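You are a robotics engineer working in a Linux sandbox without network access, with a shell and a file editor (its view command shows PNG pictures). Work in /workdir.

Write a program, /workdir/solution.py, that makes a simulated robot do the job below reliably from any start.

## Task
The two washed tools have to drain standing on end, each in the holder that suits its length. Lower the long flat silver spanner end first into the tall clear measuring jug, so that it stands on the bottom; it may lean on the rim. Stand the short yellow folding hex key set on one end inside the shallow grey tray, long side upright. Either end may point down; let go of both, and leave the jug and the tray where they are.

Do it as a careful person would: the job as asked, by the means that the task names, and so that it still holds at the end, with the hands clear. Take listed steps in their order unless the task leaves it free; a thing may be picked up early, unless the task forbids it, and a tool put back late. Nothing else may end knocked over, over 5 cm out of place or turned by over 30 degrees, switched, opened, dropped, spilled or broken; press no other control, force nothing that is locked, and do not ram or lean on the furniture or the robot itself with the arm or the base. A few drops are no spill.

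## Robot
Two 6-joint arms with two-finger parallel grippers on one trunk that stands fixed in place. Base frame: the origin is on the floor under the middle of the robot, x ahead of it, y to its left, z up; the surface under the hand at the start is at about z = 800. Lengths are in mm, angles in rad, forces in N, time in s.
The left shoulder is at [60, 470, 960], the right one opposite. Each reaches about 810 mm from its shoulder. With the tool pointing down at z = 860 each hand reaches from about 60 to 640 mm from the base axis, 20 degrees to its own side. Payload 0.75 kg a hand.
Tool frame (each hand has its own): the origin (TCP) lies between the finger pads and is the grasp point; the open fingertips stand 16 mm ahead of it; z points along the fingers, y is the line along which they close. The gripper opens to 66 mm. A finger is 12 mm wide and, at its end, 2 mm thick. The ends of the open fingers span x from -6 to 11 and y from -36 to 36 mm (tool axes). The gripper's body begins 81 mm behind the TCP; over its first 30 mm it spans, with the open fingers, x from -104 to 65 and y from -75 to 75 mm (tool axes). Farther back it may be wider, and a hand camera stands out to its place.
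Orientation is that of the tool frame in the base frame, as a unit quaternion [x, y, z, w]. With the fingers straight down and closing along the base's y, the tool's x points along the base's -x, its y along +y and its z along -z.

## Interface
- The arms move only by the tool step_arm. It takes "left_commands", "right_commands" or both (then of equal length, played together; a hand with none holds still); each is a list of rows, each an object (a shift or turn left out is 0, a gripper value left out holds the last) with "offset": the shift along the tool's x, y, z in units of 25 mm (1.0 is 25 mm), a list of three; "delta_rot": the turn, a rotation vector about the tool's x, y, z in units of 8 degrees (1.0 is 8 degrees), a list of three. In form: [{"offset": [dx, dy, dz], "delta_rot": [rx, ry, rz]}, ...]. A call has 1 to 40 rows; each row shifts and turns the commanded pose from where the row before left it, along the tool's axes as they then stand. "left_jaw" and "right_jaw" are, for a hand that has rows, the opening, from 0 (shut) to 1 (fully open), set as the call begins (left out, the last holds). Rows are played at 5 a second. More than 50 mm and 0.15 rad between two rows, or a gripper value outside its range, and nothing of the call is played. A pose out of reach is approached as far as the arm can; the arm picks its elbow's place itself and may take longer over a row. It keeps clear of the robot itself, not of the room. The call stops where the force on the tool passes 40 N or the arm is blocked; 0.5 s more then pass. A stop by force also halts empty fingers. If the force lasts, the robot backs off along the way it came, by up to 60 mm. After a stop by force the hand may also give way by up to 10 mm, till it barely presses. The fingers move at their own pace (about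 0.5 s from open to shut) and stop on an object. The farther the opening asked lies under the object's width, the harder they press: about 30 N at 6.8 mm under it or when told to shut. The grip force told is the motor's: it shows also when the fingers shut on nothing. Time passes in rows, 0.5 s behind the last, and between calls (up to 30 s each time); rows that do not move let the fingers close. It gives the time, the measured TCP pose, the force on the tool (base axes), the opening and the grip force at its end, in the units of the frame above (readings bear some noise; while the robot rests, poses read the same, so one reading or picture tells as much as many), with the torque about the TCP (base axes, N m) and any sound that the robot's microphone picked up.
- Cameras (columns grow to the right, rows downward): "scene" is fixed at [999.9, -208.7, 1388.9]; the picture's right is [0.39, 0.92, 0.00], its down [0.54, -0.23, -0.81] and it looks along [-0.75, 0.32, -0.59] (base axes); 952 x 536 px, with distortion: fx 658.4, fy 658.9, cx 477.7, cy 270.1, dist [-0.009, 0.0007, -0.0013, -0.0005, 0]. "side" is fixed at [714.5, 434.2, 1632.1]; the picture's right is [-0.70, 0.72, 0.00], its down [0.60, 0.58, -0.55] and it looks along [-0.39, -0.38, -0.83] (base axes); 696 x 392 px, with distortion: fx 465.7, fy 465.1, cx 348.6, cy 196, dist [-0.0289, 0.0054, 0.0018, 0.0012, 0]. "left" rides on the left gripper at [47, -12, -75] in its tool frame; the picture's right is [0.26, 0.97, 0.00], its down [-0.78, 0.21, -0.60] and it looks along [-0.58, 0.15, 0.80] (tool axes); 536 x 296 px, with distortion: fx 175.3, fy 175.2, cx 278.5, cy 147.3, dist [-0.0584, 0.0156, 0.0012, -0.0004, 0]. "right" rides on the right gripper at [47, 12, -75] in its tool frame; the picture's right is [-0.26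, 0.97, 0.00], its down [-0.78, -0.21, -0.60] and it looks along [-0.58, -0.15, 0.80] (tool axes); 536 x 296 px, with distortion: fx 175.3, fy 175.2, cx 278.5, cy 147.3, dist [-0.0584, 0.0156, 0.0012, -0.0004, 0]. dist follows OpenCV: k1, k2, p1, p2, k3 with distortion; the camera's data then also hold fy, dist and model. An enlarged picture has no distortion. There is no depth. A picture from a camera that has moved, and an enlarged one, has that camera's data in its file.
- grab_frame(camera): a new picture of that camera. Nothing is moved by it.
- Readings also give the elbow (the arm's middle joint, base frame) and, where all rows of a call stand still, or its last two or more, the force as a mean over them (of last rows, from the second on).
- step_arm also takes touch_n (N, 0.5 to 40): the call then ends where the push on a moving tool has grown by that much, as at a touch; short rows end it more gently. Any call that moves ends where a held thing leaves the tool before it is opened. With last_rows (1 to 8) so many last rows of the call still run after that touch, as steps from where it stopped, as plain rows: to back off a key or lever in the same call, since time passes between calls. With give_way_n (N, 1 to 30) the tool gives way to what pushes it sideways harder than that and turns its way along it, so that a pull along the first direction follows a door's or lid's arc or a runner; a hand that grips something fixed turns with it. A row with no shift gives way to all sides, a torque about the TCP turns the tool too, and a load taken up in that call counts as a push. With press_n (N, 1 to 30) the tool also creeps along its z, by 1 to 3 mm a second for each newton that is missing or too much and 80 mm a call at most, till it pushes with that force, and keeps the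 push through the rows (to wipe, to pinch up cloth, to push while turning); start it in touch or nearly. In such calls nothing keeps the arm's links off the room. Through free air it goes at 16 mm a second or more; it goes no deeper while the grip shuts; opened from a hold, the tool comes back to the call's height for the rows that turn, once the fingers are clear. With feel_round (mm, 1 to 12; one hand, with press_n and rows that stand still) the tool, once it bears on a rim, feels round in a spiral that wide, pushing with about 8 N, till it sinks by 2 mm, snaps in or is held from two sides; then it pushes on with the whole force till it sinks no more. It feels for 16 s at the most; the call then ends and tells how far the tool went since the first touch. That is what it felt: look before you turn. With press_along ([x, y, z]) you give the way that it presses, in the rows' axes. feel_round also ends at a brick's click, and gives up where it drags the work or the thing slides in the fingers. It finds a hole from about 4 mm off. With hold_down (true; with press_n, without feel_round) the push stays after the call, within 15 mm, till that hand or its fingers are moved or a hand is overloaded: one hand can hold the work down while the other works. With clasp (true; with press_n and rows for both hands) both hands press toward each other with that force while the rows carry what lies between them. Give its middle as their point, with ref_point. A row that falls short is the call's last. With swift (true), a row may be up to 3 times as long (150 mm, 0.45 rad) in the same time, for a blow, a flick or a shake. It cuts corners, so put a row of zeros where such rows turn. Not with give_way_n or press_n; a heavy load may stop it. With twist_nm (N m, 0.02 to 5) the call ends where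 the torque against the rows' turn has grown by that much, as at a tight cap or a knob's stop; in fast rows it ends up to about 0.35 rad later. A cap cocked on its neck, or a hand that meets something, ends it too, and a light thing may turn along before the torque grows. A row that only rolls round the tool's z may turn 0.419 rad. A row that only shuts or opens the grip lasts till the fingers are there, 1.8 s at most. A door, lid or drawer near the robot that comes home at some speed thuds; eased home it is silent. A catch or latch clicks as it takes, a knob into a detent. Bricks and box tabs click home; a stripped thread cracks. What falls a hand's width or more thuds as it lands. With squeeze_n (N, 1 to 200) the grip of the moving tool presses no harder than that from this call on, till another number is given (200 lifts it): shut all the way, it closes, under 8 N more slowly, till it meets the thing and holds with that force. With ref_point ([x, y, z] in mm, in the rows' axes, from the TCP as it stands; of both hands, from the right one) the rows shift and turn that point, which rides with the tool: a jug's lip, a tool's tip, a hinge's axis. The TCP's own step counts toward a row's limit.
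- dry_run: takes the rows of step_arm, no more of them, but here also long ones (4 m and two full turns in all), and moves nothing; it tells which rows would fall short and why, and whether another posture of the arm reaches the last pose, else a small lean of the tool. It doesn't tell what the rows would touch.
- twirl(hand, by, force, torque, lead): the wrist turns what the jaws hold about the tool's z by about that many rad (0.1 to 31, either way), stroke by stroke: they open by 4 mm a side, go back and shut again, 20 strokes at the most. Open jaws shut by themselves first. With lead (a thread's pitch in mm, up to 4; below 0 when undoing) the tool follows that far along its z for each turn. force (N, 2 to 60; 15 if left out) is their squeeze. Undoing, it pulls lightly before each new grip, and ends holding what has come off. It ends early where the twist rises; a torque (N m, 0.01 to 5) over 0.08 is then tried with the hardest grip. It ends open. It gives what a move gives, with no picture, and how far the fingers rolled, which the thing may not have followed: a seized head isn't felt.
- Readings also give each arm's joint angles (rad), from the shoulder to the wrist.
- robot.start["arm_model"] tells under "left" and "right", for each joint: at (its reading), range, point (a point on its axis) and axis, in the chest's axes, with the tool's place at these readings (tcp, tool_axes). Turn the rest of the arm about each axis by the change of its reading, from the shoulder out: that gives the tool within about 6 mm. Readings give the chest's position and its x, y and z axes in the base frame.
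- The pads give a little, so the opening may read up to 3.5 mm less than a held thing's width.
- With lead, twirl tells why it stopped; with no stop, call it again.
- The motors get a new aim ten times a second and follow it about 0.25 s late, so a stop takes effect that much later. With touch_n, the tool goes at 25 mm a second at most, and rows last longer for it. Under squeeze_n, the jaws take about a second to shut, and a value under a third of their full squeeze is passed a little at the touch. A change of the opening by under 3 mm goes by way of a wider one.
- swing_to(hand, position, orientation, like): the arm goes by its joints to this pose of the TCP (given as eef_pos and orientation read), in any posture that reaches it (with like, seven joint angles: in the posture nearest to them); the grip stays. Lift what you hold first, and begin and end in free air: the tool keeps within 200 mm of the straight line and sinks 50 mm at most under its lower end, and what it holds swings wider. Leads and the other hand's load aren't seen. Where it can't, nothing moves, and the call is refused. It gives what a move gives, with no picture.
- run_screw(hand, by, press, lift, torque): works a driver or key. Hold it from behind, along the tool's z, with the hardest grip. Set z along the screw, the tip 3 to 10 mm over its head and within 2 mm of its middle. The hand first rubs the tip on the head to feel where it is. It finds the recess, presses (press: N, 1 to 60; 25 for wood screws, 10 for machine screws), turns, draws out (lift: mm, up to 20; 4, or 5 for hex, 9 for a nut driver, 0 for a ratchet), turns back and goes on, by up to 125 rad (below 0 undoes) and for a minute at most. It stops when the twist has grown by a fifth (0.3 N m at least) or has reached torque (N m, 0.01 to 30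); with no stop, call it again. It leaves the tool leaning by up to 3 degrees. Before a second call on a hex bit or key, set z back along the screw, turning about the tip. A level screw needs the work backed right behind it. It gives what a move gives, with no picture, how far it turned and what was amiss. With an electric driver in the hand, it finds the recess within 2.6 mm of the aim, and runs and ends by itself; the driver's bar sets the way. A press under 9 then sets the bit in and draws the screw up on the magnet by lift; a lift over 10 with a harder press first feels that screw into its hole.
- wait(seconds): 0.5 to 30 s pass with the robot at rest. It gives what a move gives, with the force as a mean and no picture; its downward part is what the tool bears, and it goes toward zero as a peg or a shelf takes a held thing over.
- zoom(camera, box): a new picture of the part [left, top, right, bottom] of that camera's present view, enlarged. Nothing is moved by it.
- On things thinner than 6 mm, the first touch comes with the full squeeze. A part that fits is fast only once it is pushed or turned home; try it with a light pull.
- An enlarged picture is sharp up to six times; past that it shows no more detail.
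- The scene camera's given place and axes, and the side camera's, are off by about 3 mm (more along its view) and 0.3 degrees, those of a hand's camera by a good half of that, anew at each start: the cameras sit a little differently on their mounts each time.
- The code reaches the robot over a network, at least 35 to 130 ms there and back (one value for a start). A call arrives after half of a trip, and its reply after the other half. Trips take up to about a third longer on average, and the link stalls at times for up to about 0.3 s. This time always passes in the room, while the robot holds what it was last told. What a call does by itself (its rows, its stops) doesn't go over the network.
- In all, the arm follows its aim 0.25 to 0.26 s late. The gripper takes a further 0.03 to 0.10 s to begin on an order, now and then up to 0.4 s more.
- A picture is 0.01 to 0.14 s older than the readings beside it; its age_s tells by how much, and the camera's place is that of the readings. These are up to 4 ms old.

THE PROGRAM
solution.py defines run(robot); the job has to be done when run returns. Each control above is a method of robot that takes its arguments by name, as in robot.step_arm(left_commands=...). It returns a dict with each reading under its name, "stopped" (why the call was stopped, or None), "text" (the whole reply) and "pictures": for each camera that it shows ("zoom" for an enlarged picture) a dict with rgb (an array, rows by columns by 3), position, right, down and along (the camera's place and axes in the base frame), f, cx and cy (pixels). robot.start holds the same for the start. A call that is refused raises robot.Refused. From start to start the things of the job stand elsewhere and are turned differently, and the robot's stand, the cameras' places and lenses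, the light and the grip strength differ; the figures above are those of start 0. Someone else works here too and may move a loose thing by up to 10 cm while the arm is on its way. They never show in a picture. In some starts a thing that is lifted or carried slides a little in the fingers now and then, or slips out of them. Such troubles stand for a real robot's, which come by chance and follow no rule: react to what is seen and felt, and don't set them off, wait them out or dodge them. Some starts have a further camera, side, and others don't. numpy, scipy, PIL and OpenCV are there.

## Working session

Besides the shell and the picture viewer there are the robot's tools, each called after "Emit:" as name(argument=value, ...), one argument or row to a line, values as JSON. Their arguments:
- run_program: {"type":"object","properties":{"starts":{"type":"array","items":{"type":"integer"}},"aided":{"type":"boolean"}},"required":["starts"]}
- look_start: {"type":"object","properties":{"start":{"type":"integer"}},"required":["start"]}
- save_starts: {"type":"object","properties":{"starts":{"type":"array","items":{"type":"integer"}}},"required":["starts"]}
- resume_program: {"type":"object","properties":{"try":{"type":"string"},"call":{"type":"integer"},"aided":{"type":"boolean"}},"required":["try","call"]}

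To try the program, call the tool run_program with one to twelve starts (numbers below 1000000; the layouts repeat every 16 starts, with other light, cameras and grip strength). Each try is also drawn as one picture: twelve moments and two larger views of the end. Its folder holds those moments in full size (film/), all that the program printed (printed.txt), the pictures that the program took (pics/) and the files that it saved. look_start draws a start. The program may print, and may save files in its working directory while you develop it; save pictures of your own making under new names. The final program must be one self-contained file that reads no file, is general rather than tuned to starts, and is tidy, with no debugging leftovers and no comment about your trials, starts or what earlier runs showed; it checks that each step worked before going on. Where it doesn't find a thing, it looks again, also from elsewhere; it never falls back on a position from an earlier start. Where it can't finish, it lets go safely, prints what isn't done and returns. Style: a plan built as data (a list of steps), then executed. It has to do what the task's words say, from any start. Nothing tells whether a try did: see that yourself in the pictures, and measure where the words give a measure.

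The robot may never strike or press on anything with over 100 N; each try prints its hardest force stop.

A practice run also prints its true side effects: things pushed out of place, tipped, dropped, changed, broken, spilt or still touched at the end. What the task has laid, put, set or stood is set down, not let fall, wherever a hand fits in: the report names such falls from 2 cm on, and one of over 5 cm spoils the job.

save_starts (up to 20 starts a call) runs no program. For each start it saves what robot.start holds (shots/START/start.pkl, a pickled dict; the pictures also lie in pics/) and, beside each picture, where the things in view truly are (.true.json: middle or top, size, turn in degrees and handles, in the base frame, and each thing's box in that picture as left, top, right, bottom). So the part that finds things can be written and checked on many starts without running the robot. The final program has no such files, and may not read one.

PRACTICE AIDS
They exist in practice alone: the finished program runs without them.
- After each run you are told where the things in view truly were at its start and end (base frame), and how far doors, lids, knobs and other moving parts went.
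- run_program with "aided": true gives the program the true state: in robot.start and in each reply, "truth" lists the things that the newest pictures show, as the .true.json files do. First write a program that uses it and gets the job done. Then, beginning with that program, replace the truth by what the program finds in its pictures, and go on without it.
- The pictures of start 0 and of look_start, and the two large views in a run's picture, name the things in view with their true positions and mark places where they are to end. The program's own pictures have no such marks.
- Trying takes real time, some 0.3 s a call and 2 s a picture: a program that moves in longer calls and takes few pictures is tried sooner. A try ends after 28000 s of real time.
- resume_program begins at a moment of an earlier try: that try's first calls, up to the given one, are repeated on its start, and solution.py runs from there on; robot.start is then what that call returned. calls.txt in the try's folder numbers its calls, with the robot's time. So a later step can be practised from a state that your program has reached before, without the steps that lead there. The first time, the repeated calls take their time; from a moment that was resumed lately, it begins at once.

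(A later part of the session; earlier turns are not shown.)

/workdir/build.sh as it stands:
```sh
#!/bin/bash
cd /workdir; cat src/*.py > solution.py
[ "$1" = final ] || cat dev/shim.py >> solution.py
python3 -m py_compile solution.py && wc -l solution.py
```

```bash
cd /workdir; cat src/40_vision.py src/60_rig.py
```

```text
# -------------------------------------------------------------------------------------- vision

FIXED_CAMERAS = ("scene", "side")


def pick(image, pixels):
    """Values of an image at pixels given in an array of any shape; zero outside."""
    flat = np.nan_to_num(pixels, nan=-9).reshape(-1, 2).astype(np.float32)
    padded = np.zeros((-(-len(flat) // 1024), 1024, 2), np.float32)
    padded.reshape(-1, 2)[:len(flat)] = flat
    values = cv2.remap(image, padded, None, cv2.INTER_LINEAR)
    return values.reshape(-1, *image.shape[2:])[:len(flat)].reshape(pixels.shape[:-1] + image.shape[2:])


class View:
    """One picture with its camera; the blocks that stand in front of the bench are masked."""

    def __init__(self, camera, picture, blocks=()):
        self.camera, self.picture, self.blocks = camera, picture, list(blocks)
        self.fixed = camera in FIXED_CAMERAS
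        self.eye = np.asarray(picture["position"], float)
        self.axes = np.array([picture["right"], picture["down"], picture["along"]], float)
        self.rgb = cv2.GaussianBlur(picture["rgb"].astype(np.float32), (0, 0), 0.6)
        red, green, blue = cv2.split(self.rgb)
        self.warmth = (red - blue) / (red + blue + 30)
        self.light = np.log((red + green + blue) / 3 + 30)
        self.slopes = {}
        self.open = 1 - self.shadow(blocks)

    def project(self, points):
        local = (points - self.eye) @ self.axes.T
        depth = np.where(local[..., 2] > 5, local[..., 2], np.nan)
        x, y = np.clip(local[..., 0] / depth, -4, 4), np.clip(local[..., 1] / depth, -4, 4)
        k1, k2, p1, p2 = self.picture.get("dist", (0, 0, 0, 0))[:4]
        r2 = x * x + y * y
        gain = 1 + r2 * (k1 + r2 * k2)
        u = x * gain + 2 * p1 * x * y + p2 * (r2 + 2 * x * x)
        v = y * gain + 2 * p2 * x * y + p1 * (r2 + 2 * y * y)
        return np.stack([self.picture["cx"] + self.picture["f"] * u,
                         self.picture["cy"] + self.picture.get("fy", self.picture["f"]) * v], -1)

    def shadow(self, blocks):
        """An image that is 1 where some boxes show."""
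        image = np.zeros(self.light.shape, np.float32)
        for block in blocks:
            pixels = self.project(along_edges(block, 15))
            pixels = pixels[~np.isnan(pixels[:, 0])]
            if len(pixels) > 2:
                cv2.fillConvexPoly(image, cv2.convexHull(pixels.round().astype(np.int32)), 1)
        return image

    def without(self, blocks):
        return View(self.camera, self.picture, self.blocks + blocks)

    def sees(self, points):
        return pick(self.open, self.project(points)) > 0.99

    def scale(self, point):
        """Pixels to a millimetre at a point."""
        return self.picture["f"] / max((point - self.eye) @ self.axes[2], 20)

    def colour(self, name):
        """How well each pixel suits a colour, from 0 to 1."""
        red, green, blue = cv2.split(self.rgb)
        if name == "yellow":
            value = ((np.minimum(red, green) - blue) / (red + blue + 30) - 0.12) / 0.1
        elif name == "grey":
            value = np.minimum(0.38 - abs(self.warmth + 0.03), 0.2 - self.warmth) / 0.15
        elif name == "bench":
            value = np.minimum((-self.warmth - 0.28) / 0.08, (blue - 60) / 20)
        else:
            value = np.ones_like(red)
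        return np.clip(value, 0, 1)

    def edge(self, outline, pixels, normals, blur):
        """Strength of the outline's kind of edge across the normals; 1 is a clear edge."""
        if (outline.kind, blur) not in self.slopes:
            layers = {"warm": [self.warmth], "line": [self.light], "any": [self.warmth, self.light]}[outline.kind]
            orders = ((2, 0), (1, 1), (0, 2)) if outline.kind == "line" else ((1, 0), (0, 1))
            self.slopes[outline.kind, blur] = cv2.merge([
                cv2.Sobel(cv2.GaussianBlur(layer, (0, 0), blur), -1, *order)
                for layer in layers for order in orders]) * (blur + 0.5) * (blur if outline.kind == "line" else 0.31)
        slopes = pick(self.slopes[outline.kind, blur], pixels)
        u, v = normals[..., 0], normals[..., 1]
        if outline.kind == "line":
            across = slopes[..., 0] * u * u + 2 * slopes[..., 1] * u * v + slopes[..., 2] * v * v
            strength = -across - abs(slopes[..., 0] + slopes[..., 2] - across)
            return np.nan_to_num(strength) / 4 / outline.contrast
        across = slopes[..., 0::2] * u[..., None] + slopes[..., 1::2] * v[..., None]
        lengthwise = slopes[..., 0::2] * v[..., None] - slopes[..., 1::2] * u[..., None]
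        strength = -across[..., 0] if outline.kind == "warm" else np.linalg.norm(across, axis=-1)
        return np.nan_to_num(strength - np.linalg.norm(lengthwise, axis=-1)) / outline.contrast

    def trace(self, outline_of, frame):
        """The outlines of a thing at a pose: each with its points, pixels and outward normals."""
        for outline in outline_of(placed(inv(frame), self.eye)):
            points = placed(frame, outline.points)
            pixels = self.project(points)
            tangents = unit(self.project(placed(frame, outline.points + outline.tangents)) - pixels)
            normals = tangents[:, ::-1] * (1, -1)
            outward = self.project(placed(frame, outline.points + outline.outward)) - pixels
            yield outline, points, pixels, normals * np.sign(np.sum(normals * outward, axis=1))[:, None]


# A fitted pose, the share of its outline that the pictures bear out, and the share in view.
Fit = namedtuple("Fit", "pose support seen")
UNSEEN_CREDIT = 0.3


def freedom(shift, spin, axes=np.eye(3)):
    """Columns that span how far a pose may be off: shifts along some axes and turns about them."""
    spread = np.concatenate([np.broadcast_to(shift, 3), np.broadcast_to(spin, 3)]).astype(float)
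    return (np.kron(np.eye(2), axes) * spread)[:, spread > 0]


def agreement(views, outline_of, frame, motions, blur):
    """For each small motion of a thing, how well its outline then lies on edges."""
    scores = []
    for view in views:
        for outline, points, _, normals in view.trace(outline_of, frame):
            pixels = view.project(points @ motions[:, :3, :3].transpose(0, 2, 1) + motions[:, None, :3, 3])
            strength = np.clip(view.edge(outline, pixels, normals, blur), 0, 1)
            scores.append(np.where(pick(view.open, pixels) > 0.99, strength, UNSEEN_CREDIT))
    return np.concatenate(scores, axis=1).mean(axis=1)


def rate(views, outline_of, frame):
    """How well a pose is borne out; each piece of the outline counts by its length in the picture."""
    strengths, lengths, shown = [], [], []
    for view in views:
        reach = np.linspace(-1, 1, 5)[:, None, None] * max(1.0, 0.7 * view.scale(frame[:3, 3]))
        for outline, points, pixels, normals in view.trace(outline_of, frame):
            strengths.append(view.edge(outline, pixels + reach * normals, normals, 1.0).max(axis=0))
            lengths.append(np.linalg.norm(view.project(placed(frame, outline.points + outline.tangents)) - pixels, axis=1))
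            shown.append(view.sees(points))
    strengths, lengths, shown = (np.concatenate(part) for part in (strengths, lengths, shown))
    weights = np.nan_to_num(lengths) * shown
    return Fit(frame, np.clip(strengths, 0, 1) @ weights / (weights.sum() + 1e-9), shown.mean())


def merit(fit):
    return fit.support * fit.seen + UNSEEN_CREDIT * (1 - fit.seen)


def snap(views, outline_of, guess, spread, pivot, offset, reaches):
    """Pull an outline onto the nearest edges; offset is the pose's departure in units of spread."""
    for reach in reaches:
        frame = nudges(pivot, spread @ offset)[0] @ guess
        probes = nudges(pivot, (offset + 0.01 * np.eye(len(offset))) @ spread.T) @ guess @ inv(frame)
        steps = np.arange(-reach, reach + 0.01, 0.25)
        rows, errors, weights = [], [], []
        for view in views:
            for outline, points, pixels, normals in view.trace(outline_of, frame):
                strength = view.edge(outline, pixels + steps[:, None, None] * normals, normals, 1.0)
                peaks = (strength[1:-1] >= strength[:-2]) & (strength[1:-1] > strength[2:])
                clear = np.clip(strength[1:-1], 0, 2) * peaks
                best = np.argmax(clear * np.exp(-(steps[1:-1, None] / reach) ** 2), axis=0)
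                moved = np.array([view.project(placed(probe, points)) for probe in probes])
                rows.append(np.nan_to_num(np.sum((moved - pixels) * normals, axis=2).T) / 0.01)
                errors.append(steps[1:-1][best])
                weights.append(np.minimum(clear[best, np.arange(len(best))], 1) ** 2 * view.sees(points))
        rows, errors, weights = (np.concatenate(part) for part in (rows, errors, weights))
        change = np.zeros(len(offset))
        for _ in range(4):
            trust = weights / (1 + ((errors - rows @ change) / (0.4 + reach / 6)) ** 2) / 2
            change = np.linalg.solve((rows.T * trust) @ rows + np.eye(len(offset)), (rows.T * trust) @ errors - offset)
        offset = offset + change
    return offset


def fit_pose(views, outline_of, guess, spread, pivot=None, trials=600):
    """The pose near a guess whose outline lies best on the pictures' edges."""
    pivot = guess[:3, 3] if pivot is None else pivot
    random = np.random.default_rng(0)
    size = spread.shape[1]
    offsets = np.zeros((1, size))
    scale = min(view.scale(guess[:3, 3]) for view in views)
    for width, blur in ((1.2, 3.0), (0.5, 2.0), (0.2, 1.0)):
        offsets = offsets[random.integers(len(offsets), size=trials)] + width * random.normal(size=(trials, size))
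        blur *= max(1, round(scale / 1.5))
        scores = agreement(views, outline_of, guess, nudges(pivot, offsets @ spread.T), blur)
        offsets = offsets[np.argsort(0.002 * np.sum(offsets ** 2, axis=1) - scores)[:trials // 50]]
    reaches = np.array([3, 3, 2, 1.5]) * max(1, scale / 1.2)
    offsets = [snap(views, outline_of, guess, spread, pivot, offset, reaches) for offset in offsets[:2]]
    return max((rate(views, outline_of, nudges(pivot, spread @ offset)[0] @ guess) for offset in offsets), key=merit)


CELL = 3.0
GRID = np.stack(np.meshgrid(np.arange(130, 760, CELL), np.arange(-620, 620, CELL), [BENCH_Z], indexing="ij"), -1)[:, :, 0]


def bench_area(views):
    """The cells of the grid that are not seen to lie beyond the near or the right edge of the blue bench top."""
    seen = np.array([view.sees(GRID) for view in views])
    blue = np.array([pick(view.colour("bench"), view.project(GRID)) > 0.5 for view in views])
    seen, blue = seen.any(axis=0), np.all(blue | ~seen, axis=0)
    area = np.ones(seen.shape, bool)
    for axis in (1, 0):
        count = (area & seen).sum(axis)
        first = np.argmax((count > 25) & ((area & seen & blue).sum(axis) > 0.35 * count))
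        edge = np.flatnonzero(count[:first] > 25).max(initial=-1)
        area &= np.expand_dims(np.arange(len(count)) > edge, axis)
    return area


def likely_places(views, thing, rest, area, count):
    """Poses on the bench at which a thing's colour and its outline from above suit the pictures best."""
    margin = int(np.hypot(*thing.half[:2]) / CELL) + 2
    outlines = thing.outline(placed(inv(rest), (1, 1, 3000)))
    colours = [view.colour(thing.colour) for view in views]
    levels = functools.cache(lambda z: [view.project(GRID + z * Z) for view in views])
    slopes = functools.cache(lambda z: [[view.project(GRID + z * Z + axis) - pixels for axis in (X, Y)]
                                        for view, pixels in zip(views, levels(z))])

    @functools.cache
    def layer(index, z, sector=0):
        values = []
        for view, colour, pixels, (by_x, by_y) in zip(views, colours, levels(z), slopes(z)):
            if index is None:
                value = pick(colour, pixels)
            else:
                tangents = by_y * np.cos(sector * 15 * DEG) - by_x * np.sin(sector * 15 * DEG)
                strength = view.edge(outlines[index], pixels, unit(tangents[..., ::-1] * (-1, 1)), 1.0)
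                value = cv2.dilate(np.clip(strength, 0, 1).astype(np.float32), np.ones((3, 3)))
            values.append(np.where(pick(view.open, pixels) > 0.99, value, UNSEEN_CREDIT))
        return np.pad(np.mean(values, axis=0, dtype=np.float32), margin)

    def under(point, index, *sector):
        i, j = (point[:2] / CELL).round().astype(int) + margin
        return layer(index, 4 * round(point[2] / 4), *sector)[i:i + area.shape[0], j:j + area.shape[1]]

    scores = []
    for yaw in thing.yaws:
        frame = pose(turn(Z, yaw)) @ rest
        edges = [under(point, index, round(np.arctan2(out[1], out[0]) / (15 * DEG)) % 24)
                 for index, outline in enumerate(outlines)
                 for point, tangent, out in zip(placed(frame, outline.points), outline.tangents @ frame[:3, :3].T,
                                                outline.outward @ frame[:3, :3].T) if abs(tangent[2]) < 0.1]
        filling = [under(point, None) for point in placed(frame, thing.body)]
        scores.append(sum(edges) / len(edges) * sum(filling) / len(filling))
    best, yaws = np.where(area, np.max(scores, axis=0), 0), thing.yaws[np.argmax(scores, axis=0)]
    places = []
    for _ in range(count):
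        cell = np.unravel_index(best.argmax(), best.shape)
        if best[cell] > 0.08:
            places.append(pose(turn(Z, yaws[cell]), GRID[cell]) @ rest)
        best[np.linalg.norm(GRID - GRID[cell], axis=-1) < 20] = 0
    return places


# --------------------------------------------------------------------------------------- robot

TOUCH_FORCE = 4.0
LIGHT_SQUEEZE, FULL_SQUEEZE = 7.0, 200.0


def rows_of(poses):
    """The rows of step_arm that lead through some poses."""
    return [{"offset": ((inv(a) @ b)[:3, 3] / 25).tolist(), "delta_rot": (rotation_between(a, b) / (8 * DEG)).tolist()}
            for a, b in zip(poses, poses[1:])]


class Rig:
    """The robot with its latest readings.  Moves start from the pose that is read."""

    def __init__(self, robot):
        self.robot = robot
        self.reading = robot.start
        self.arms = [Arm(side, robot.start) for side in ("right", "left")]
        self.loads = {arm: [] for arm in self.arms}     # boxes that cover what each hand holds, in its frame
        self.fixed = {camera: View(camera, picture)
                      for camera, picture in robot.start["pictures"].items() if camera in FIXED_CAMERAS}

    def hand(self, arm):
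        return pose(Rotation.from_quat(self.reading[f"{arm.side}_orientation"]).as_matrix(),
                    self.reading[f"{arm.side}_eef_pos"])

    def joints(self, arm):
        return np.delete(self.reading[f"{arm.side}_joint angles"], 2)

    def gap(self, arm):
        return self.reading[f"{arm.side}_finger_gap"]

    def load_blocks(self, arm):
        return [placed(self.hand(arm), block) for block in self.loads[arm]]

    def blocks(self, arm):
        return arm.blocks(self.joints(arm), self.hand(arm), self.gap(arm))

    def pause(self):
        self.reading = self.robot.wait(seconds=1)

    def play(self, arm, rows, **options):
        for first in range(0, len(rows), 40):
            try:
                self.reading = self.robot.step_arm(**{f"{arm.side}_commands": rows[first:first + 40]}, **options)
            except self.robot.Refused as refusal:
                raise Setback(f"the {arm.side} arm refused a move: {refusal}") from refusal
            if self.reading["stopped"]:
                raise Setback(self.reading["stopped"])

    def follow(self, arm, poses):
        if poses is None:
            raise Setback(f"there is no route for the {arm.side} arm")
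        self.play(arm, rows_of(poses))

    def move(self, arm, goal, within=np.inf, stride=20.0):
        """Go straight to a pose, and make up for the soft joints until the reading is near it."""
        for _ in range(3):
            self.follow(arm, straight(self.hand(arm), goal, stride))
            distance, angle = apart(self.hand(arm), goal)
            if distance < within and angle < within * 0.5 * DEG:
                break

    def touch_down(self, arm, down):
        """Sink along a direction until the hand or its load bears lightly on something."""
        for _ in range(7):
            before = self.hand(arm)
            self.play(arm, [{}] * 5, press_n=TOUCH_FORCE, press_along=(down @ before[:3, :3]).tolist())
            if (self.hand(arm) - before)[:3, 3] @ down < 1.5:
                return

    def set_gap(self, arm, gap, squeeze=FULL_SQUEEZE):
        self.play(arm, [{}], squeeze_n=squeeze, **{f"{arm.side}_jaw": gap / FULL_GAP})

    def grip(self, arm):
        """Shut the fingers softly, so that they do not jolt the thing, then firmly."""
        for squeeze in (LIGHT_SQUEEZE, FULL_SQUEEZE):
            self.set_gap(arm, 0, squeeze)

    def masks(self, camera):
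        """Boxes that cover what a camera sees of the robot."""
        return [block for arm in self.arms for block in
                (placed(self.hand(arm), finger_blocks(self.gap(arm))) if arm.side == camera else self.blocks(arm))]

    def view(self, camera):
        return View(camera, self.robot.grab_frame(camera=camera)["pictures"][camera], self.masks(camera))

    def fixed_views(self):
        return [self.view(camera) for camera in self.fixed]

    def close_up(self, view, points, margin):
        """An enlarged picture of some points of a view and what lies around them; else the view itself."""
        pixels = view.project(points)
        pad = margin * view.scale(points.mean(axis=0))
        low, high = np.maximum(pixels.min(axis=0) - pad, 0), np.minimum(pixels.max(axis=0) + pad, view.open.shape[::-1])
        if not np.all(high - low > 20):
            return view
        reply = self.robot.zoom(camera=view.camera, box=[int(value) for value in (*low, *high)])
        return View(view.camera, reply["pictures"]["zoom"], view.blocks)
```

```bash
cd /workdir; cat src/50_planning.py src/65_bench.py
```

```text
# ------------------------------------------------------------------------------------ planning

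ROBOT_PLATE = box((-300, 190), (-605, 605), (780, 840))
COST = operator.itemgetter(0)


def cheapest(options, *nothing):
    """The best of some tuples that begin with a cost."""
    return min(options, key=COST, default=(np.inf, *nothing))


def hull_of(thing, frame):
    """Boxes that cover a thing, in the base frame."""
    return [placed(frame, block) for block in thing.blocks]


def edge_points(blocks, spacing):
    return np.concatenate([along_edges(block, spacing) for block in blocks])


def disc(radius):
    size = 2 * int(radius) + 1
    return cv2.getStructuringElement(cv2.MORPH_ELLIPSE, (size, size))


@functools.cache
def hand_points(gap):
    """Points on the fingers and on the rest of the hand, in the tool frame."""
    return edge_points(finger_blocks(gap), 16), edge_points(HAND_BLOCKS, 16)


def cells_under(points):
    cells = ((points[:, :2] - GRID[0, 0, :2]) / CELL).round()
    return tuple(np.clip(cells, 0, np.array(GRID.shape[:2]) - 1).astype(int).T)


def crowding(clearance, wanted):
    """The cost of passing an obstacle this closely."""
    return 8 * (max(0.0, wanted - clearance) / wanted) ** 2 + (10 if clearance <= 0 else 0)


def waypoints(arm, hand):
    """Poses above a hand, some drawn in toward the shoulder, each with the cost of going by way of it."""
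    inward = unit((arm.shoulder - hand[:3, 3]) * (1, 1, 0))
    for rise, pull in ((0, 0), (50, 0), (110, 0), (180, 0), (260, 0), (20, 60), (110, 100)):
        waypoint = shifted(hand, rise * Z + pull * inward)
        if arm.reaches(waypoint):
            yield (rise + 4 * pull) / 150, waypoint


class Terrain:
    """A height map of obstacles, raised to cover some boxes; it rates hand poses and routes."""
    RADII = np.array([0, 3, 6, 9, 12, 15, 18, 24, 30, 42])

    def __init__(self, heights, blocks, area):
        self.inland = CELL * cv2.distanceTransform(area.astype(np.uint8), cv2.DIST_L2, 3).clip(0, 100)
        self.heights = heights.astype(np.float32)
        for block in blocks + [ROBOT_PLATE]:
            cells = ((block[:, 1::-1] - GRID[0, 0, 1::-1]) / CELL).round().astype(np.int32)
            under = cv2.fillConvexPoly(np.zeros(heights.shape, np.float32), cv2.convexHull(cells), block[:, 2].max())
            self.heights = np.maximum(self.heights, under)
        self.tops = np.array([cv2.dilate(self.heights, disc(radius / CELL)) for radius in self.RADII])

    def clearance(self, points):
        above = points[:, 2] - self.tops[(slice(None), *cells_under(points))]
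        if above[0].min() < 0:
            return above[0].min() / 4
        return min(np.maximum(above, self.RADII[:, None]).min(), self.RADII[-1])

    def pose_cost(self, arm, hand, gap, load=None, joints=None, room=20.0):
        """The cost of a hand's pose, with the points of its load given in the tool frame."""
        slack = arm.slack(arm.solve(hand) if joints is None else joints)
        if slack < 0.03:
            return np.inf
        fingers, body = hand_points(round(gap))
        cost = crowding(self.clearance(placed(hand, fingers)), room - 8) + (max(0.0, 0.25 - slack) / 0.08) ** 2
        for points in (placed(hand, part) for part in (body, load) if part is not None):
            cost += crowding(min(self.clearance(points), points[:, 2].min() - BENCH_Z), room)
        return cost

    def way_cost(self, arm, hands, joints, gap, load):
        """The cost of passing through some poses; a load is best kept well inside the bench's edges."""
        if min(map(arm.slack, joints)) < 0 or np.abs(np.diff(joints, axis=0)).max() > 0.35:
            return np.inf
        cost = max(self.pose_cost(arm, hand, gap, load, angles, room=40) for hand, angles in zip(hands, joints))
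        if load is not None:
            inland = self.inland[cells_under(np.array([placed(hand, load.mean(axis=0)) for hand in hands]))]
            cost += 15 * np.mean(np.maximum(0, 1 - inland / 90) ** 2)
        return cost + np.abs(np.diff(joints, axis=0)).sum() / 8

    def route(self, arm, first, last, gap, load=None):
        """The cost and the poses of the cheapest route up, across and down between two hand poses."""
        best = np.inf, None
        pairs = itertools.product(waypoints(arm, first), waypoints(arm, last))
        for climb, ends in sorted(((a[0] + b[0], (a[1], b[1])) for a, b in pairs), key=COST):
            if climb >= best[0]:
                break
            sweep, line = arm.sweep(*map(arm.solve, ends)), straight(*ends, stride=30)
            for hands, joints in ((list(map(arm.tool, sweep)), sweep), (line, list(map(arm.solve, line)))):
                cost = climb + self.way_cost(arm, hands, joints, gap, load)
                if cost < best[0]:
                    best = cost, straight(first, ends[0])[:-1] + hands + straight(ends[1], last)[1:]
        return best


def hidden_share(eye, points, blocks):
    """The share of points that some box hides from the eye."""
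    hidden = np.zeros(len(points), bool)
    for block in blocks:
        to_cube = inv((block[[4, 2, 1]] - block[0]).T).T
        hidden |= sight_crosses(box((0, 1), (0, 1), (0, 1)), (eye - block[0]) @ to_cube, (points - block[0]) @ to_cube, 1)
    return hidden.mean()


# How a tool is held: grip is the hand's pose in the tool's frame, up the tool's axis that ends upright.
Hold = namedtuple("Hold", "arm grip up")
# The tool's poses in its holder's frame: where it hovers over the rim, and where it stands.
Stand = namedtuple("Stand", "entry target cost")

SLANTS = np.array([15, 25, 33, 41]) * DEG
JUG_LEAN = -16 * DEG
HOVER = 25.0
EASY_COST = 18.0        # a way that costs less touches nothing that is known or unseen
COST_LIMIT = 40.0
RELAY_COST = 10.0       # for laying a tool down on the way and taking it up anew


def held_width(tool, grip):
    return abs(grip[:3, 1]) @ tool.waist


def opening(tool, grip):
    return held_width(tool, grip) + tool.finger_room


def grips(tool, frame):
    """Slanted grips on a lying tool, with the hand's camera over the end that is to go up."""
    top = max((Y, -Y, Z, -Z), key=lambda axis: frame[2, :3] @ axis)
    for end, slant in itertools.product((X, -X), SLANTS):
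        x, z = end * np.cos(slant) - top * np.sin(slant), -end * np.sin(slant) - top * np.cos(slant)
        along = tool.grip_offset + FINGERTIP[2] * np.sin(slant)
        above = tool.tip_height + 16 * np.cos(slant) + 7 * np.sin(slant) - abs(top) @ tool.half
        yield pose(np.column_stack([x, np.cross(z, x), z]), along * end + above * top), end, slant


def settled(thing, frame):
    """A measured pose, put level on the bench, for each way to rest; the likeliest comes first."""
    rests = sorted(thing.rests, key=lambda rest: -(frame @ inv(rest))[2, 2])
    base = frame @ inv(rests[0])
    return [pose(turn(Z, np.arctan2(base[1, 0], base[0, 0])), (*frame[:2, 3], BENCH_Z)) @ rest for rest in rests]


def upended(tool, hold, foot, toward_hand, lean):
    """The pose of a held tool with its lower end at a point and its top leaning toward the hand."""
    back = unit(np.cross(hold.up, np.cross(-hold.grip[:3, 2], hold.up)))
    axes = (turn(np.cross(Z, toward_hand), lean) @ np.column_stack([Z, toward_hand, np.cross(Z, toward_hand)])
            @ np.array([hold.up, back, np.cross(hold.up, back)]))
    return pose(axes, foot + tool.half[0] * axes @ hold.up)


def stands(tool, holder, hold):
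    """The ways to bring a held tool down into its holder, from all sides."""
    for toward_hand in heading(np.arange(0, 360, 15) * DEG):
        if holder is JUG:
            choices = [(6 * toward_hand, JUG_LEAN + tilt, JUG_LEAN, tilt) for tilt in np.array([0, 16, 32]) * DEG]
        else:
            choices = [(offset * X, 0.0, 0.0, abs(offset) / 50) for offset in (-22, 0, 22)]
        for foot, first_lean, last_lean, cost in choices:
            entry = upended(tool, hold, foot + (holder.half[2] + HOVER) * Z, toward_hand, first_lean)
            target = upended(tool, hold, foot + holder.floor * Z, toward_hand, last_lean)
            yield Stand(entry, target, cost)


def viewpoint(hand):
    """Where the hand waits before a grip, so that its camera takes in the whole tool."""
    return hand @ pose(position=(22, 0, -65))


def withdrawn(hand):
    return hand @ pose(position=-60 * Z)


def overlooks(arm, spot):
    """Poses of a hand whose camera looks down on a spot of the bench, the steepest view first."""
    outward = np.arctan2(*(spot - arm.shoulder)[1::-1])
    for lean, height in itertools.product(np.array([8, -5, -18, -30, -42]) * DEG, (330, 380)):
        axes = turn(Z, outward) @ turn(Y, np.pi + lean)
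        ray = axes @ (WIDE_SIGHT * (1, arm.mirror, 1))
        yield pose(axes, spot + ray * height / ray[2] - axes @ (HAND_CAMERA * (1, arm.mirror, 1)))


class Planner:
    """Chooses the hold and the stand for one tool, given its holder's pose, the obstacles and the earlier tries."""

    def __init__(self, tool, holder, place, terrain, tried):
        self.tool, self.holder, self.place, self.terrain, self.tried = tool, holder, place, terrain, tried

    def hand_at(self, hold, frame):
        """The hand's pose when the tool has this pose in the holder's frame."""
        return self.place @ frame @ hold.grip

    def repeat_cost(self, hand):
        """The cost of putting the hand where it has been at earlier tries."""
        return 3 * sum(np.all(np.less(apart(hand, earlier), (45, 35 * DEG))) for earlier in self.tried)

    def stand_cost(self, hold, stand):
        entry, target = self.hand_at(hold, stand.entry), self.hand_at(hold, stand.target)
        cost = stand.cost + self.repeat_cost(target)
        for hand, gap in ((entry, held_width(self.tool, hold.grip)), (target, self.tool.parting),
                          (withdrawn(target), self.tool.parting)):
            cost += self.terrain.pose_cost(hold.arm, hand, gap) if cost < COST_LIMIT else 0
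        return cost

    def rated_stands(self, hold):
        """The stands that the arm can reach, each with its cost, the best first."""
        rated = [(self.stand_cost(hold, stand), stand) for stand in stands(self.tool, self.holder, hold)]
        return sorted((entry for entry in rated if entry[0] < COST_LIMIT), key=COST)

    def carry(self, hold, hand, stand):
        """The cost and the poses of the route of a held tool to a stand's entry."""
        return self.terrain.route(hold.arm, hand, self.hand_at(hold, stand.entry),
                                  held_width(self.tool, hold.grip), edge_points(hull_of(self.tool, inv(hold.grip)), 20))

    def best_stand(self, hold, hand):
        """The cost, the stand and the route of the best way of a held tool into the holder."""
        ways = []
        for cost, stand in self.rated_stands(hold)[:8]:
            way_cost, poses = self.carry(hold, hand, stand)
            ways.append((cost + way_cost, stand, poses))
        return cheapest(ways, None, None)

    def holds(self, arms, frame):
        """All holds on a lying tool, each with how much it is to be avoided."""
        for arm, (grip, up, slant) in itertools.product(arms, grips(self.tool, frame)):
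            yield abs(slant - 30 * DEG) / (20 * DEG) + self.repeat_cost(frame @ grip), Hold(arm, grip, up)

    def pick_cost(self, hold, frame):
        hand = frame @ hold.grip
        return (self.terrain.pose_cost(hold.arm, hand, opening(self.tool, hold.grip))
                + self.terrain.pose_cost(hold.arm, viewpoint(hand), FULL_GAP))

    def best_hold(self, arms, frame):
        """The cost and the hold of the best way from a lying pose into the holder."""
        holds = [(cost + self.pick_cost(hold, frame), hold) for cost, hold in self.holds(arms, frame)]
        ways = [(cost + stand_cost, hold, stand) for cost, hold in holds if cost < COST_LIMIT
                for stand_cost, stand in self.rated_stands(hold)[:3]]
        return cheapest(((cost + self.carry(hold, frame @ hold.grip, stand)[0], hold)
                         for cost, hold, stand in sorted(ways, key=COST)[:12]), None)

    def berths(self, frame):
        """Other lying poses of the tool that are well clear of obstacles and of the bench's edges."""
        points, level = edge_points(self.tool.blocks, 25), settled(self.tool, frame)[0]
        for spot, yaw in itertools.product(GRID[45:150:12, 70:350:14].reshape(-1, 3), np.arange(0, 360, 45) * DEG):
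            berth = pose(turn(Z, yaw) @ level[:3, :3], (*spot[:2], level[2, 3]))
            covered = placed(berth, points)
            if self.terrain.clearance(covered) > 25 and self.terrain.inland[cells_under(covered)].min() > 25:
                yield berth

    def best_relay(self, arms, frame):
        """The cost, the hold and the berth of the best way to lay the tool where it is easy to take on from."""
        costs, holds = zip(*self.holds(arms, frame))
        taking = np.add(costs, [self.pick_cost(hold, frame) for hold in holds])
        standing = np.add(costs, [cheapest(self.rated_stands(hold))[0] for hold in holds])
        ways = []
        for berth in self.berths(frame) if taking.min() < COST_LIMIT else []:
            there = np.array([self.pick_cost(hold, berth) for hold in holds])
            distance, angle = apart(frame, berth)
            ways.append(((taking + there).min() + (there + standing).min() + distance / 100 + angle,
                         holds[np.argmin(taking + there)], berth))
        return cheapest(ways, None, None)


# --------------------------------------------------------------------------------------- bench

VOXELS = GRID + np.arange(4, 100, 8)[:, None, None, None] * Z
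SEARCH_SPOTS = box((420,), (-230, 20, 280), (BENCH_Z,))
ON_BENCH = freedom((4, 4, 0), (0, 0, 4 * DEG))
ARM_ERROR = freedom(13, 3.5 * DEG)
FOUND, GONE, STANDING = 0.6, 0.45, 0.62
PROPPED_SLOPE = 24 * DEG


def sight(view, outline_of, guess, spread, pivot=None, trials=2000):
    """Fit an outline to one view."""
    return fit_pose([view], outline_of, guess, spread, pivot, trials)


def fit_propped(view, tool, frame, looseness=1.0):
    """Fit a tool that has one end on the bench while the other is raised."""
    along = unit(frame[:3, 0] * (1, 1, 0))
    spread = freedom((9, 9, 2 if view.fixed else 6), np.array([5, 8, 8]) * DEG, np.column_stack([along, np.cross(Z, along), Z]))
    return sight(view, tool.outline, frame, looseness * spread, placed(frame, -tool.half * X), trials=600)


class Bench:
    """What is known of the bench top: the things of the job, and the space that was seen to be empty."""

    def __init__(self, rig):
        self.rig = rig
        self.things = {}
        self.former = {}    # the last known pose of each thing that has to be looked for anew
        self.lifted = set()
        self.area = np.zeros(GRID.shape[:2], bool)
        self.empty = np.zeros(VOXELS.shape[:-1], bool)
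        self.clutter = np.zeros(GRID.shape[:2])
        self.hints = {}     # for each fixed camera, the voxels in line with something strange, and with a known thing

    def forget(self, thing):
        if thing in self.things:
            self.former[thing] = self.things.pop(thing)

    def terrain(self, arm=None, without=None, aloft=False):
        """The obstacles for an arm, the other arm among them; aloft, the jug may stand anywhere."""
        blocks = [block for thing, frame in self.things.items() if thing is not without for block in hull_of(thing, frame)]
        blocks += [block for other in self.rig.arms if arm not in (None, other) for block in self.rig.blocks(other)]
        return Terrain(np.maximum(self.clutter, aloft * (BENCH_Z + JUG.height)), blocks, self.area)

    def travel(self, arm, goal, aloft=False):
        """Take a hand and its load to a pose, clear of all obstacles."""
        load = edge_points(self.rig.loads[arm], 20) if self.rig.loads[arm] else None
        _, poses = self.terrain(arm, aloft=aloft).route(arm, self.rig.hand(arm), goal, self.rig.gap(arm), load)
        self.rig.follow(arm, poses)

    def park(self, arm):
        """Fold an arm away to where it hides least of the bench from the scene camera."""
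        points = box(np.linspace(230, 620, 10), np.linspace(-400, 450, 20), (BENCH_Z, BENCH_Z + 120))
        options = []
        for angle in np.array([90, 60, 30, 0, -30]) * DEG:
            hand = pose(turn(Z, arm.mirror * angle) @ turn(Y, np.pi),
                        arm.shoulder + 250 * heading(arm.mirror * angle) + 130 * Z)
            hidden = hidden_share(self.rig.fixed["scene"].eye, points, arm.blocks(arm.solve(hand), hand, FULL_GAP))
            options.append((hidden - 0.01 * angle, hand))
        _, hand = cheapest(options)
        if apart(self.rig.hand(arm), hand)[0] > 40:
            self.travel(arm, hand, aloft=True)

    def overlook(self, spot):
        """Bring a hand's camera over a spot; returns that arm, or None if neither gets there."""
        for arm in sorted(self.rig.arms, key=lambda arm: np.linalg.norm(spot - arm.shoulder)):
            terrain = self.terrain(arm, aloft=True)
            for hand in overlooks(arm, spot):
                if terrain.pose_cost(arm, hand, FULL_GAP, room=50) < 2:
                    self.travel(arm, hand, aloft=True)
                    return arm
        return None

    def look_around(self, spots, satisfies):
        """Look with the fixed cameras, then with the hands' over some spots, until the views satisfy."""
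        for arm in self.rig.arms:
            self.park(arm)
        satisfied = satisfies(self.rig.fixed_views())
        for spot in spots:
            arm = None if satisfied else self.overlook(spot * (1, 1, 0) + BENCH_Z * Z)
            if arm:
                satisfied = satisfies([self.rig.view(arm.side)])
                self.park(arm)
        return satisfied

    def examine(self, view, thing, frame):
        """Fit a thing that rests on the bench to an enlarged picture."""
        view = self.rig.close_up(view, np.concatenate(hull_of(thing, frame)), 45 if thing is JUG else 20)
        turns = np.arange(0, 360, 30) * DEG if thing is JUG else [0]
        lift, tilt = (0, 0) if view.fixed else (6, 2 * DEG)
        spread = freedom((4, 4, lift), (tilt, tilt, (12 if thing is JUG else 2) * DEG))
        return max((sight(view, thing.outline, guess @ pose(turn(Z, yaw)), spread, trials=200)
                    for guess in settled(thing, frame) for yaw in turns), key=merit)

    def search(self, view, thing):
        """The pose of a thing that rests on the bench, or None if the view does not show it."""
        places = [place for rest in thing.rests for place in likely_places([view], thing, rest, self.area, 6)]
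        places += settled(thing, self.former[thing]) if thing in self.former else []
        fits = [fit_pose([view], thing.outline, place, ON_BENCH, trials=200) for place in places]
        for fit in sorted(fits, key=merit, reverse=True)[:2 + len(thing.rests)]:
            fit = self.examine(view, thing, fit.pose)
            if merit(fit) > FOUND:
                return settled(thing, fit.pose)[0]
        return self.search_propped(view, thing) if thing in self.lifted and not thing.shiny else None

    def search_propped(self, view, tool):
        """The pose of a fallen tool that lies aslant on some other thing, or None if the view does not show it so."""
        fits = []
        for rest in tool.rests:
            for place in likely_places([view], tool, rest, self.area, 2):
                ray = view.eye - place[:3, 3]
                middle = place[:3, 3] + ray * tool.half[0] * np.sin(PROPPED_SLOPE) / ray[2]
                fits += [fit_propped(view, tool, pose(turn(Z, yaw) @ turn(Y, -PROPPED_SLOPE) @ rest[:3, :3], middle))
                         for yaw in np.arange(0, 360, 30) * DEG]
        fits = sorted(fits, key=merit, reverse=True)[:6]
        if not fits or merit(fits[0]) < GONE:
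            return None
        view = self.rig.close_up(view, np.concatenate(hull_of(tool, fits[0].pose)), 30)
        fit = max((fit_propped(view, tool, fit.pose, 0.4) for fit in fits), key=merit)
        return fit.pose if merit(fit) > STANDING else None

    def search_holder(self, view, tool, holder):
        """The pose of a tool that stands in its holder, or None if the view does not show it so."""
        place = self.things[holder]
        stances = list(holder.stances(tool))
        view = self.rig.close_up(view, np.concatenate([placed(place @ frame, box(*zip(-tool.half, tool.half)))
                                                       for frame, _ in stances]), 10)
        seen = sight(view, holder.outline, place, ON_BENCH if view.fixed else ARM_ERROR, None if view.fixed else view.eye).pose
        fits = [sight(view, tool.outline_aloft, seen @ frame, np.kron(np.eye(2), seen[:3, :3]) @ spread, trials=200)
                for frame, spread in stances]
        fits = [fit for fit in fits if merit(fit) > STANDING and tool.is_legible(placed(inv(fit.pose), view.eye))]
        return place @ inv(seen) @ max(fits, key=merit).pose if fits else None

    def search_aloft(self, views, tool, frame):
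        """The pose of a held tool near the one that the arm's readings give it; None if no view shows it."""
        for view in views:
            view = self.rig.close_up(view, np.concatenate(hull_of(tool, frame)), 40)
            fit = sight(view, tool.outline_aloft, frame, freedom(13, 2.5 * DEG))
            if merit(fit) > STANDING:
                return fit.pose
        return None

    def has_gone(self, views, thing):
        """Whether the first view that takes in a thing's place finds it empty."""
        for view in views:
            fit = self.examine(view, thing, self.things[thing])
            if fit.seen > 0.5:
                return fit.support < GONE
        return False

    def map_clutter(self, views):
        """Estimate how high whatever is neither bench nor a known thing may stand on each cell."""
        known = [block for thing, frame in self.things.items() for block in hull_of(thing, frame)]
        for view in views:
            doubt = 2 if view.fixed else 14
            explained = cv2.dilate(view.shadow(known), disc(doubt + 4))
            strange = cv2.morphologyEx((view.colour("bench") < 0.5) * view.open * (1 - explained), cv2.MORPH_OPEN, disc(2))
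            pixels = view.project(VOXELS)
            visible = pick(view.open * (1 - explained), pixels) > 0.99
            self.empty |= visible & (pick(cv2.dilate(strange, disc(doubt)), pixels) < 0.5)
            if view.fixed:
                self.hints[view.camera] = visible & (pick(strange, pixels) > 0.5), pick(explained, pixels) > 0.01
        blocked, excused = np.any(list(self.hints.values()), axis=0)
        filled = ~self.empty & (blocked | ~excused)
        inland = cv2.erode(self.area.astype(np.uint8), disc(7)) > 0
        footing = cv2.dilate((filled[0] & inland).astype(np.uint8), disc(5)) > 0
        self.clutter = np.where(filled & footing, VOXELS[..., 2] + 4, 0).max(axis=0)

    def take_in(self, views, wanted):
        """Look for those of some things that are missing, and for obstacles."""
        if views[0].fixed:
            self.area = bench_area(views)
        for thing, view in itertools.product(wanted, views):
            frame = None if thing in self.things else self.search(view, thing)
            if frame is not None:
                self.things[thing] = frame
        self.map_clutter(views)
```

```bash
cd /workdir; ./build.sh; grep -n "_NO_SIDE =" solution.py
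```

```text
1532 solution.py
1528:_NO_SIDE = False
```

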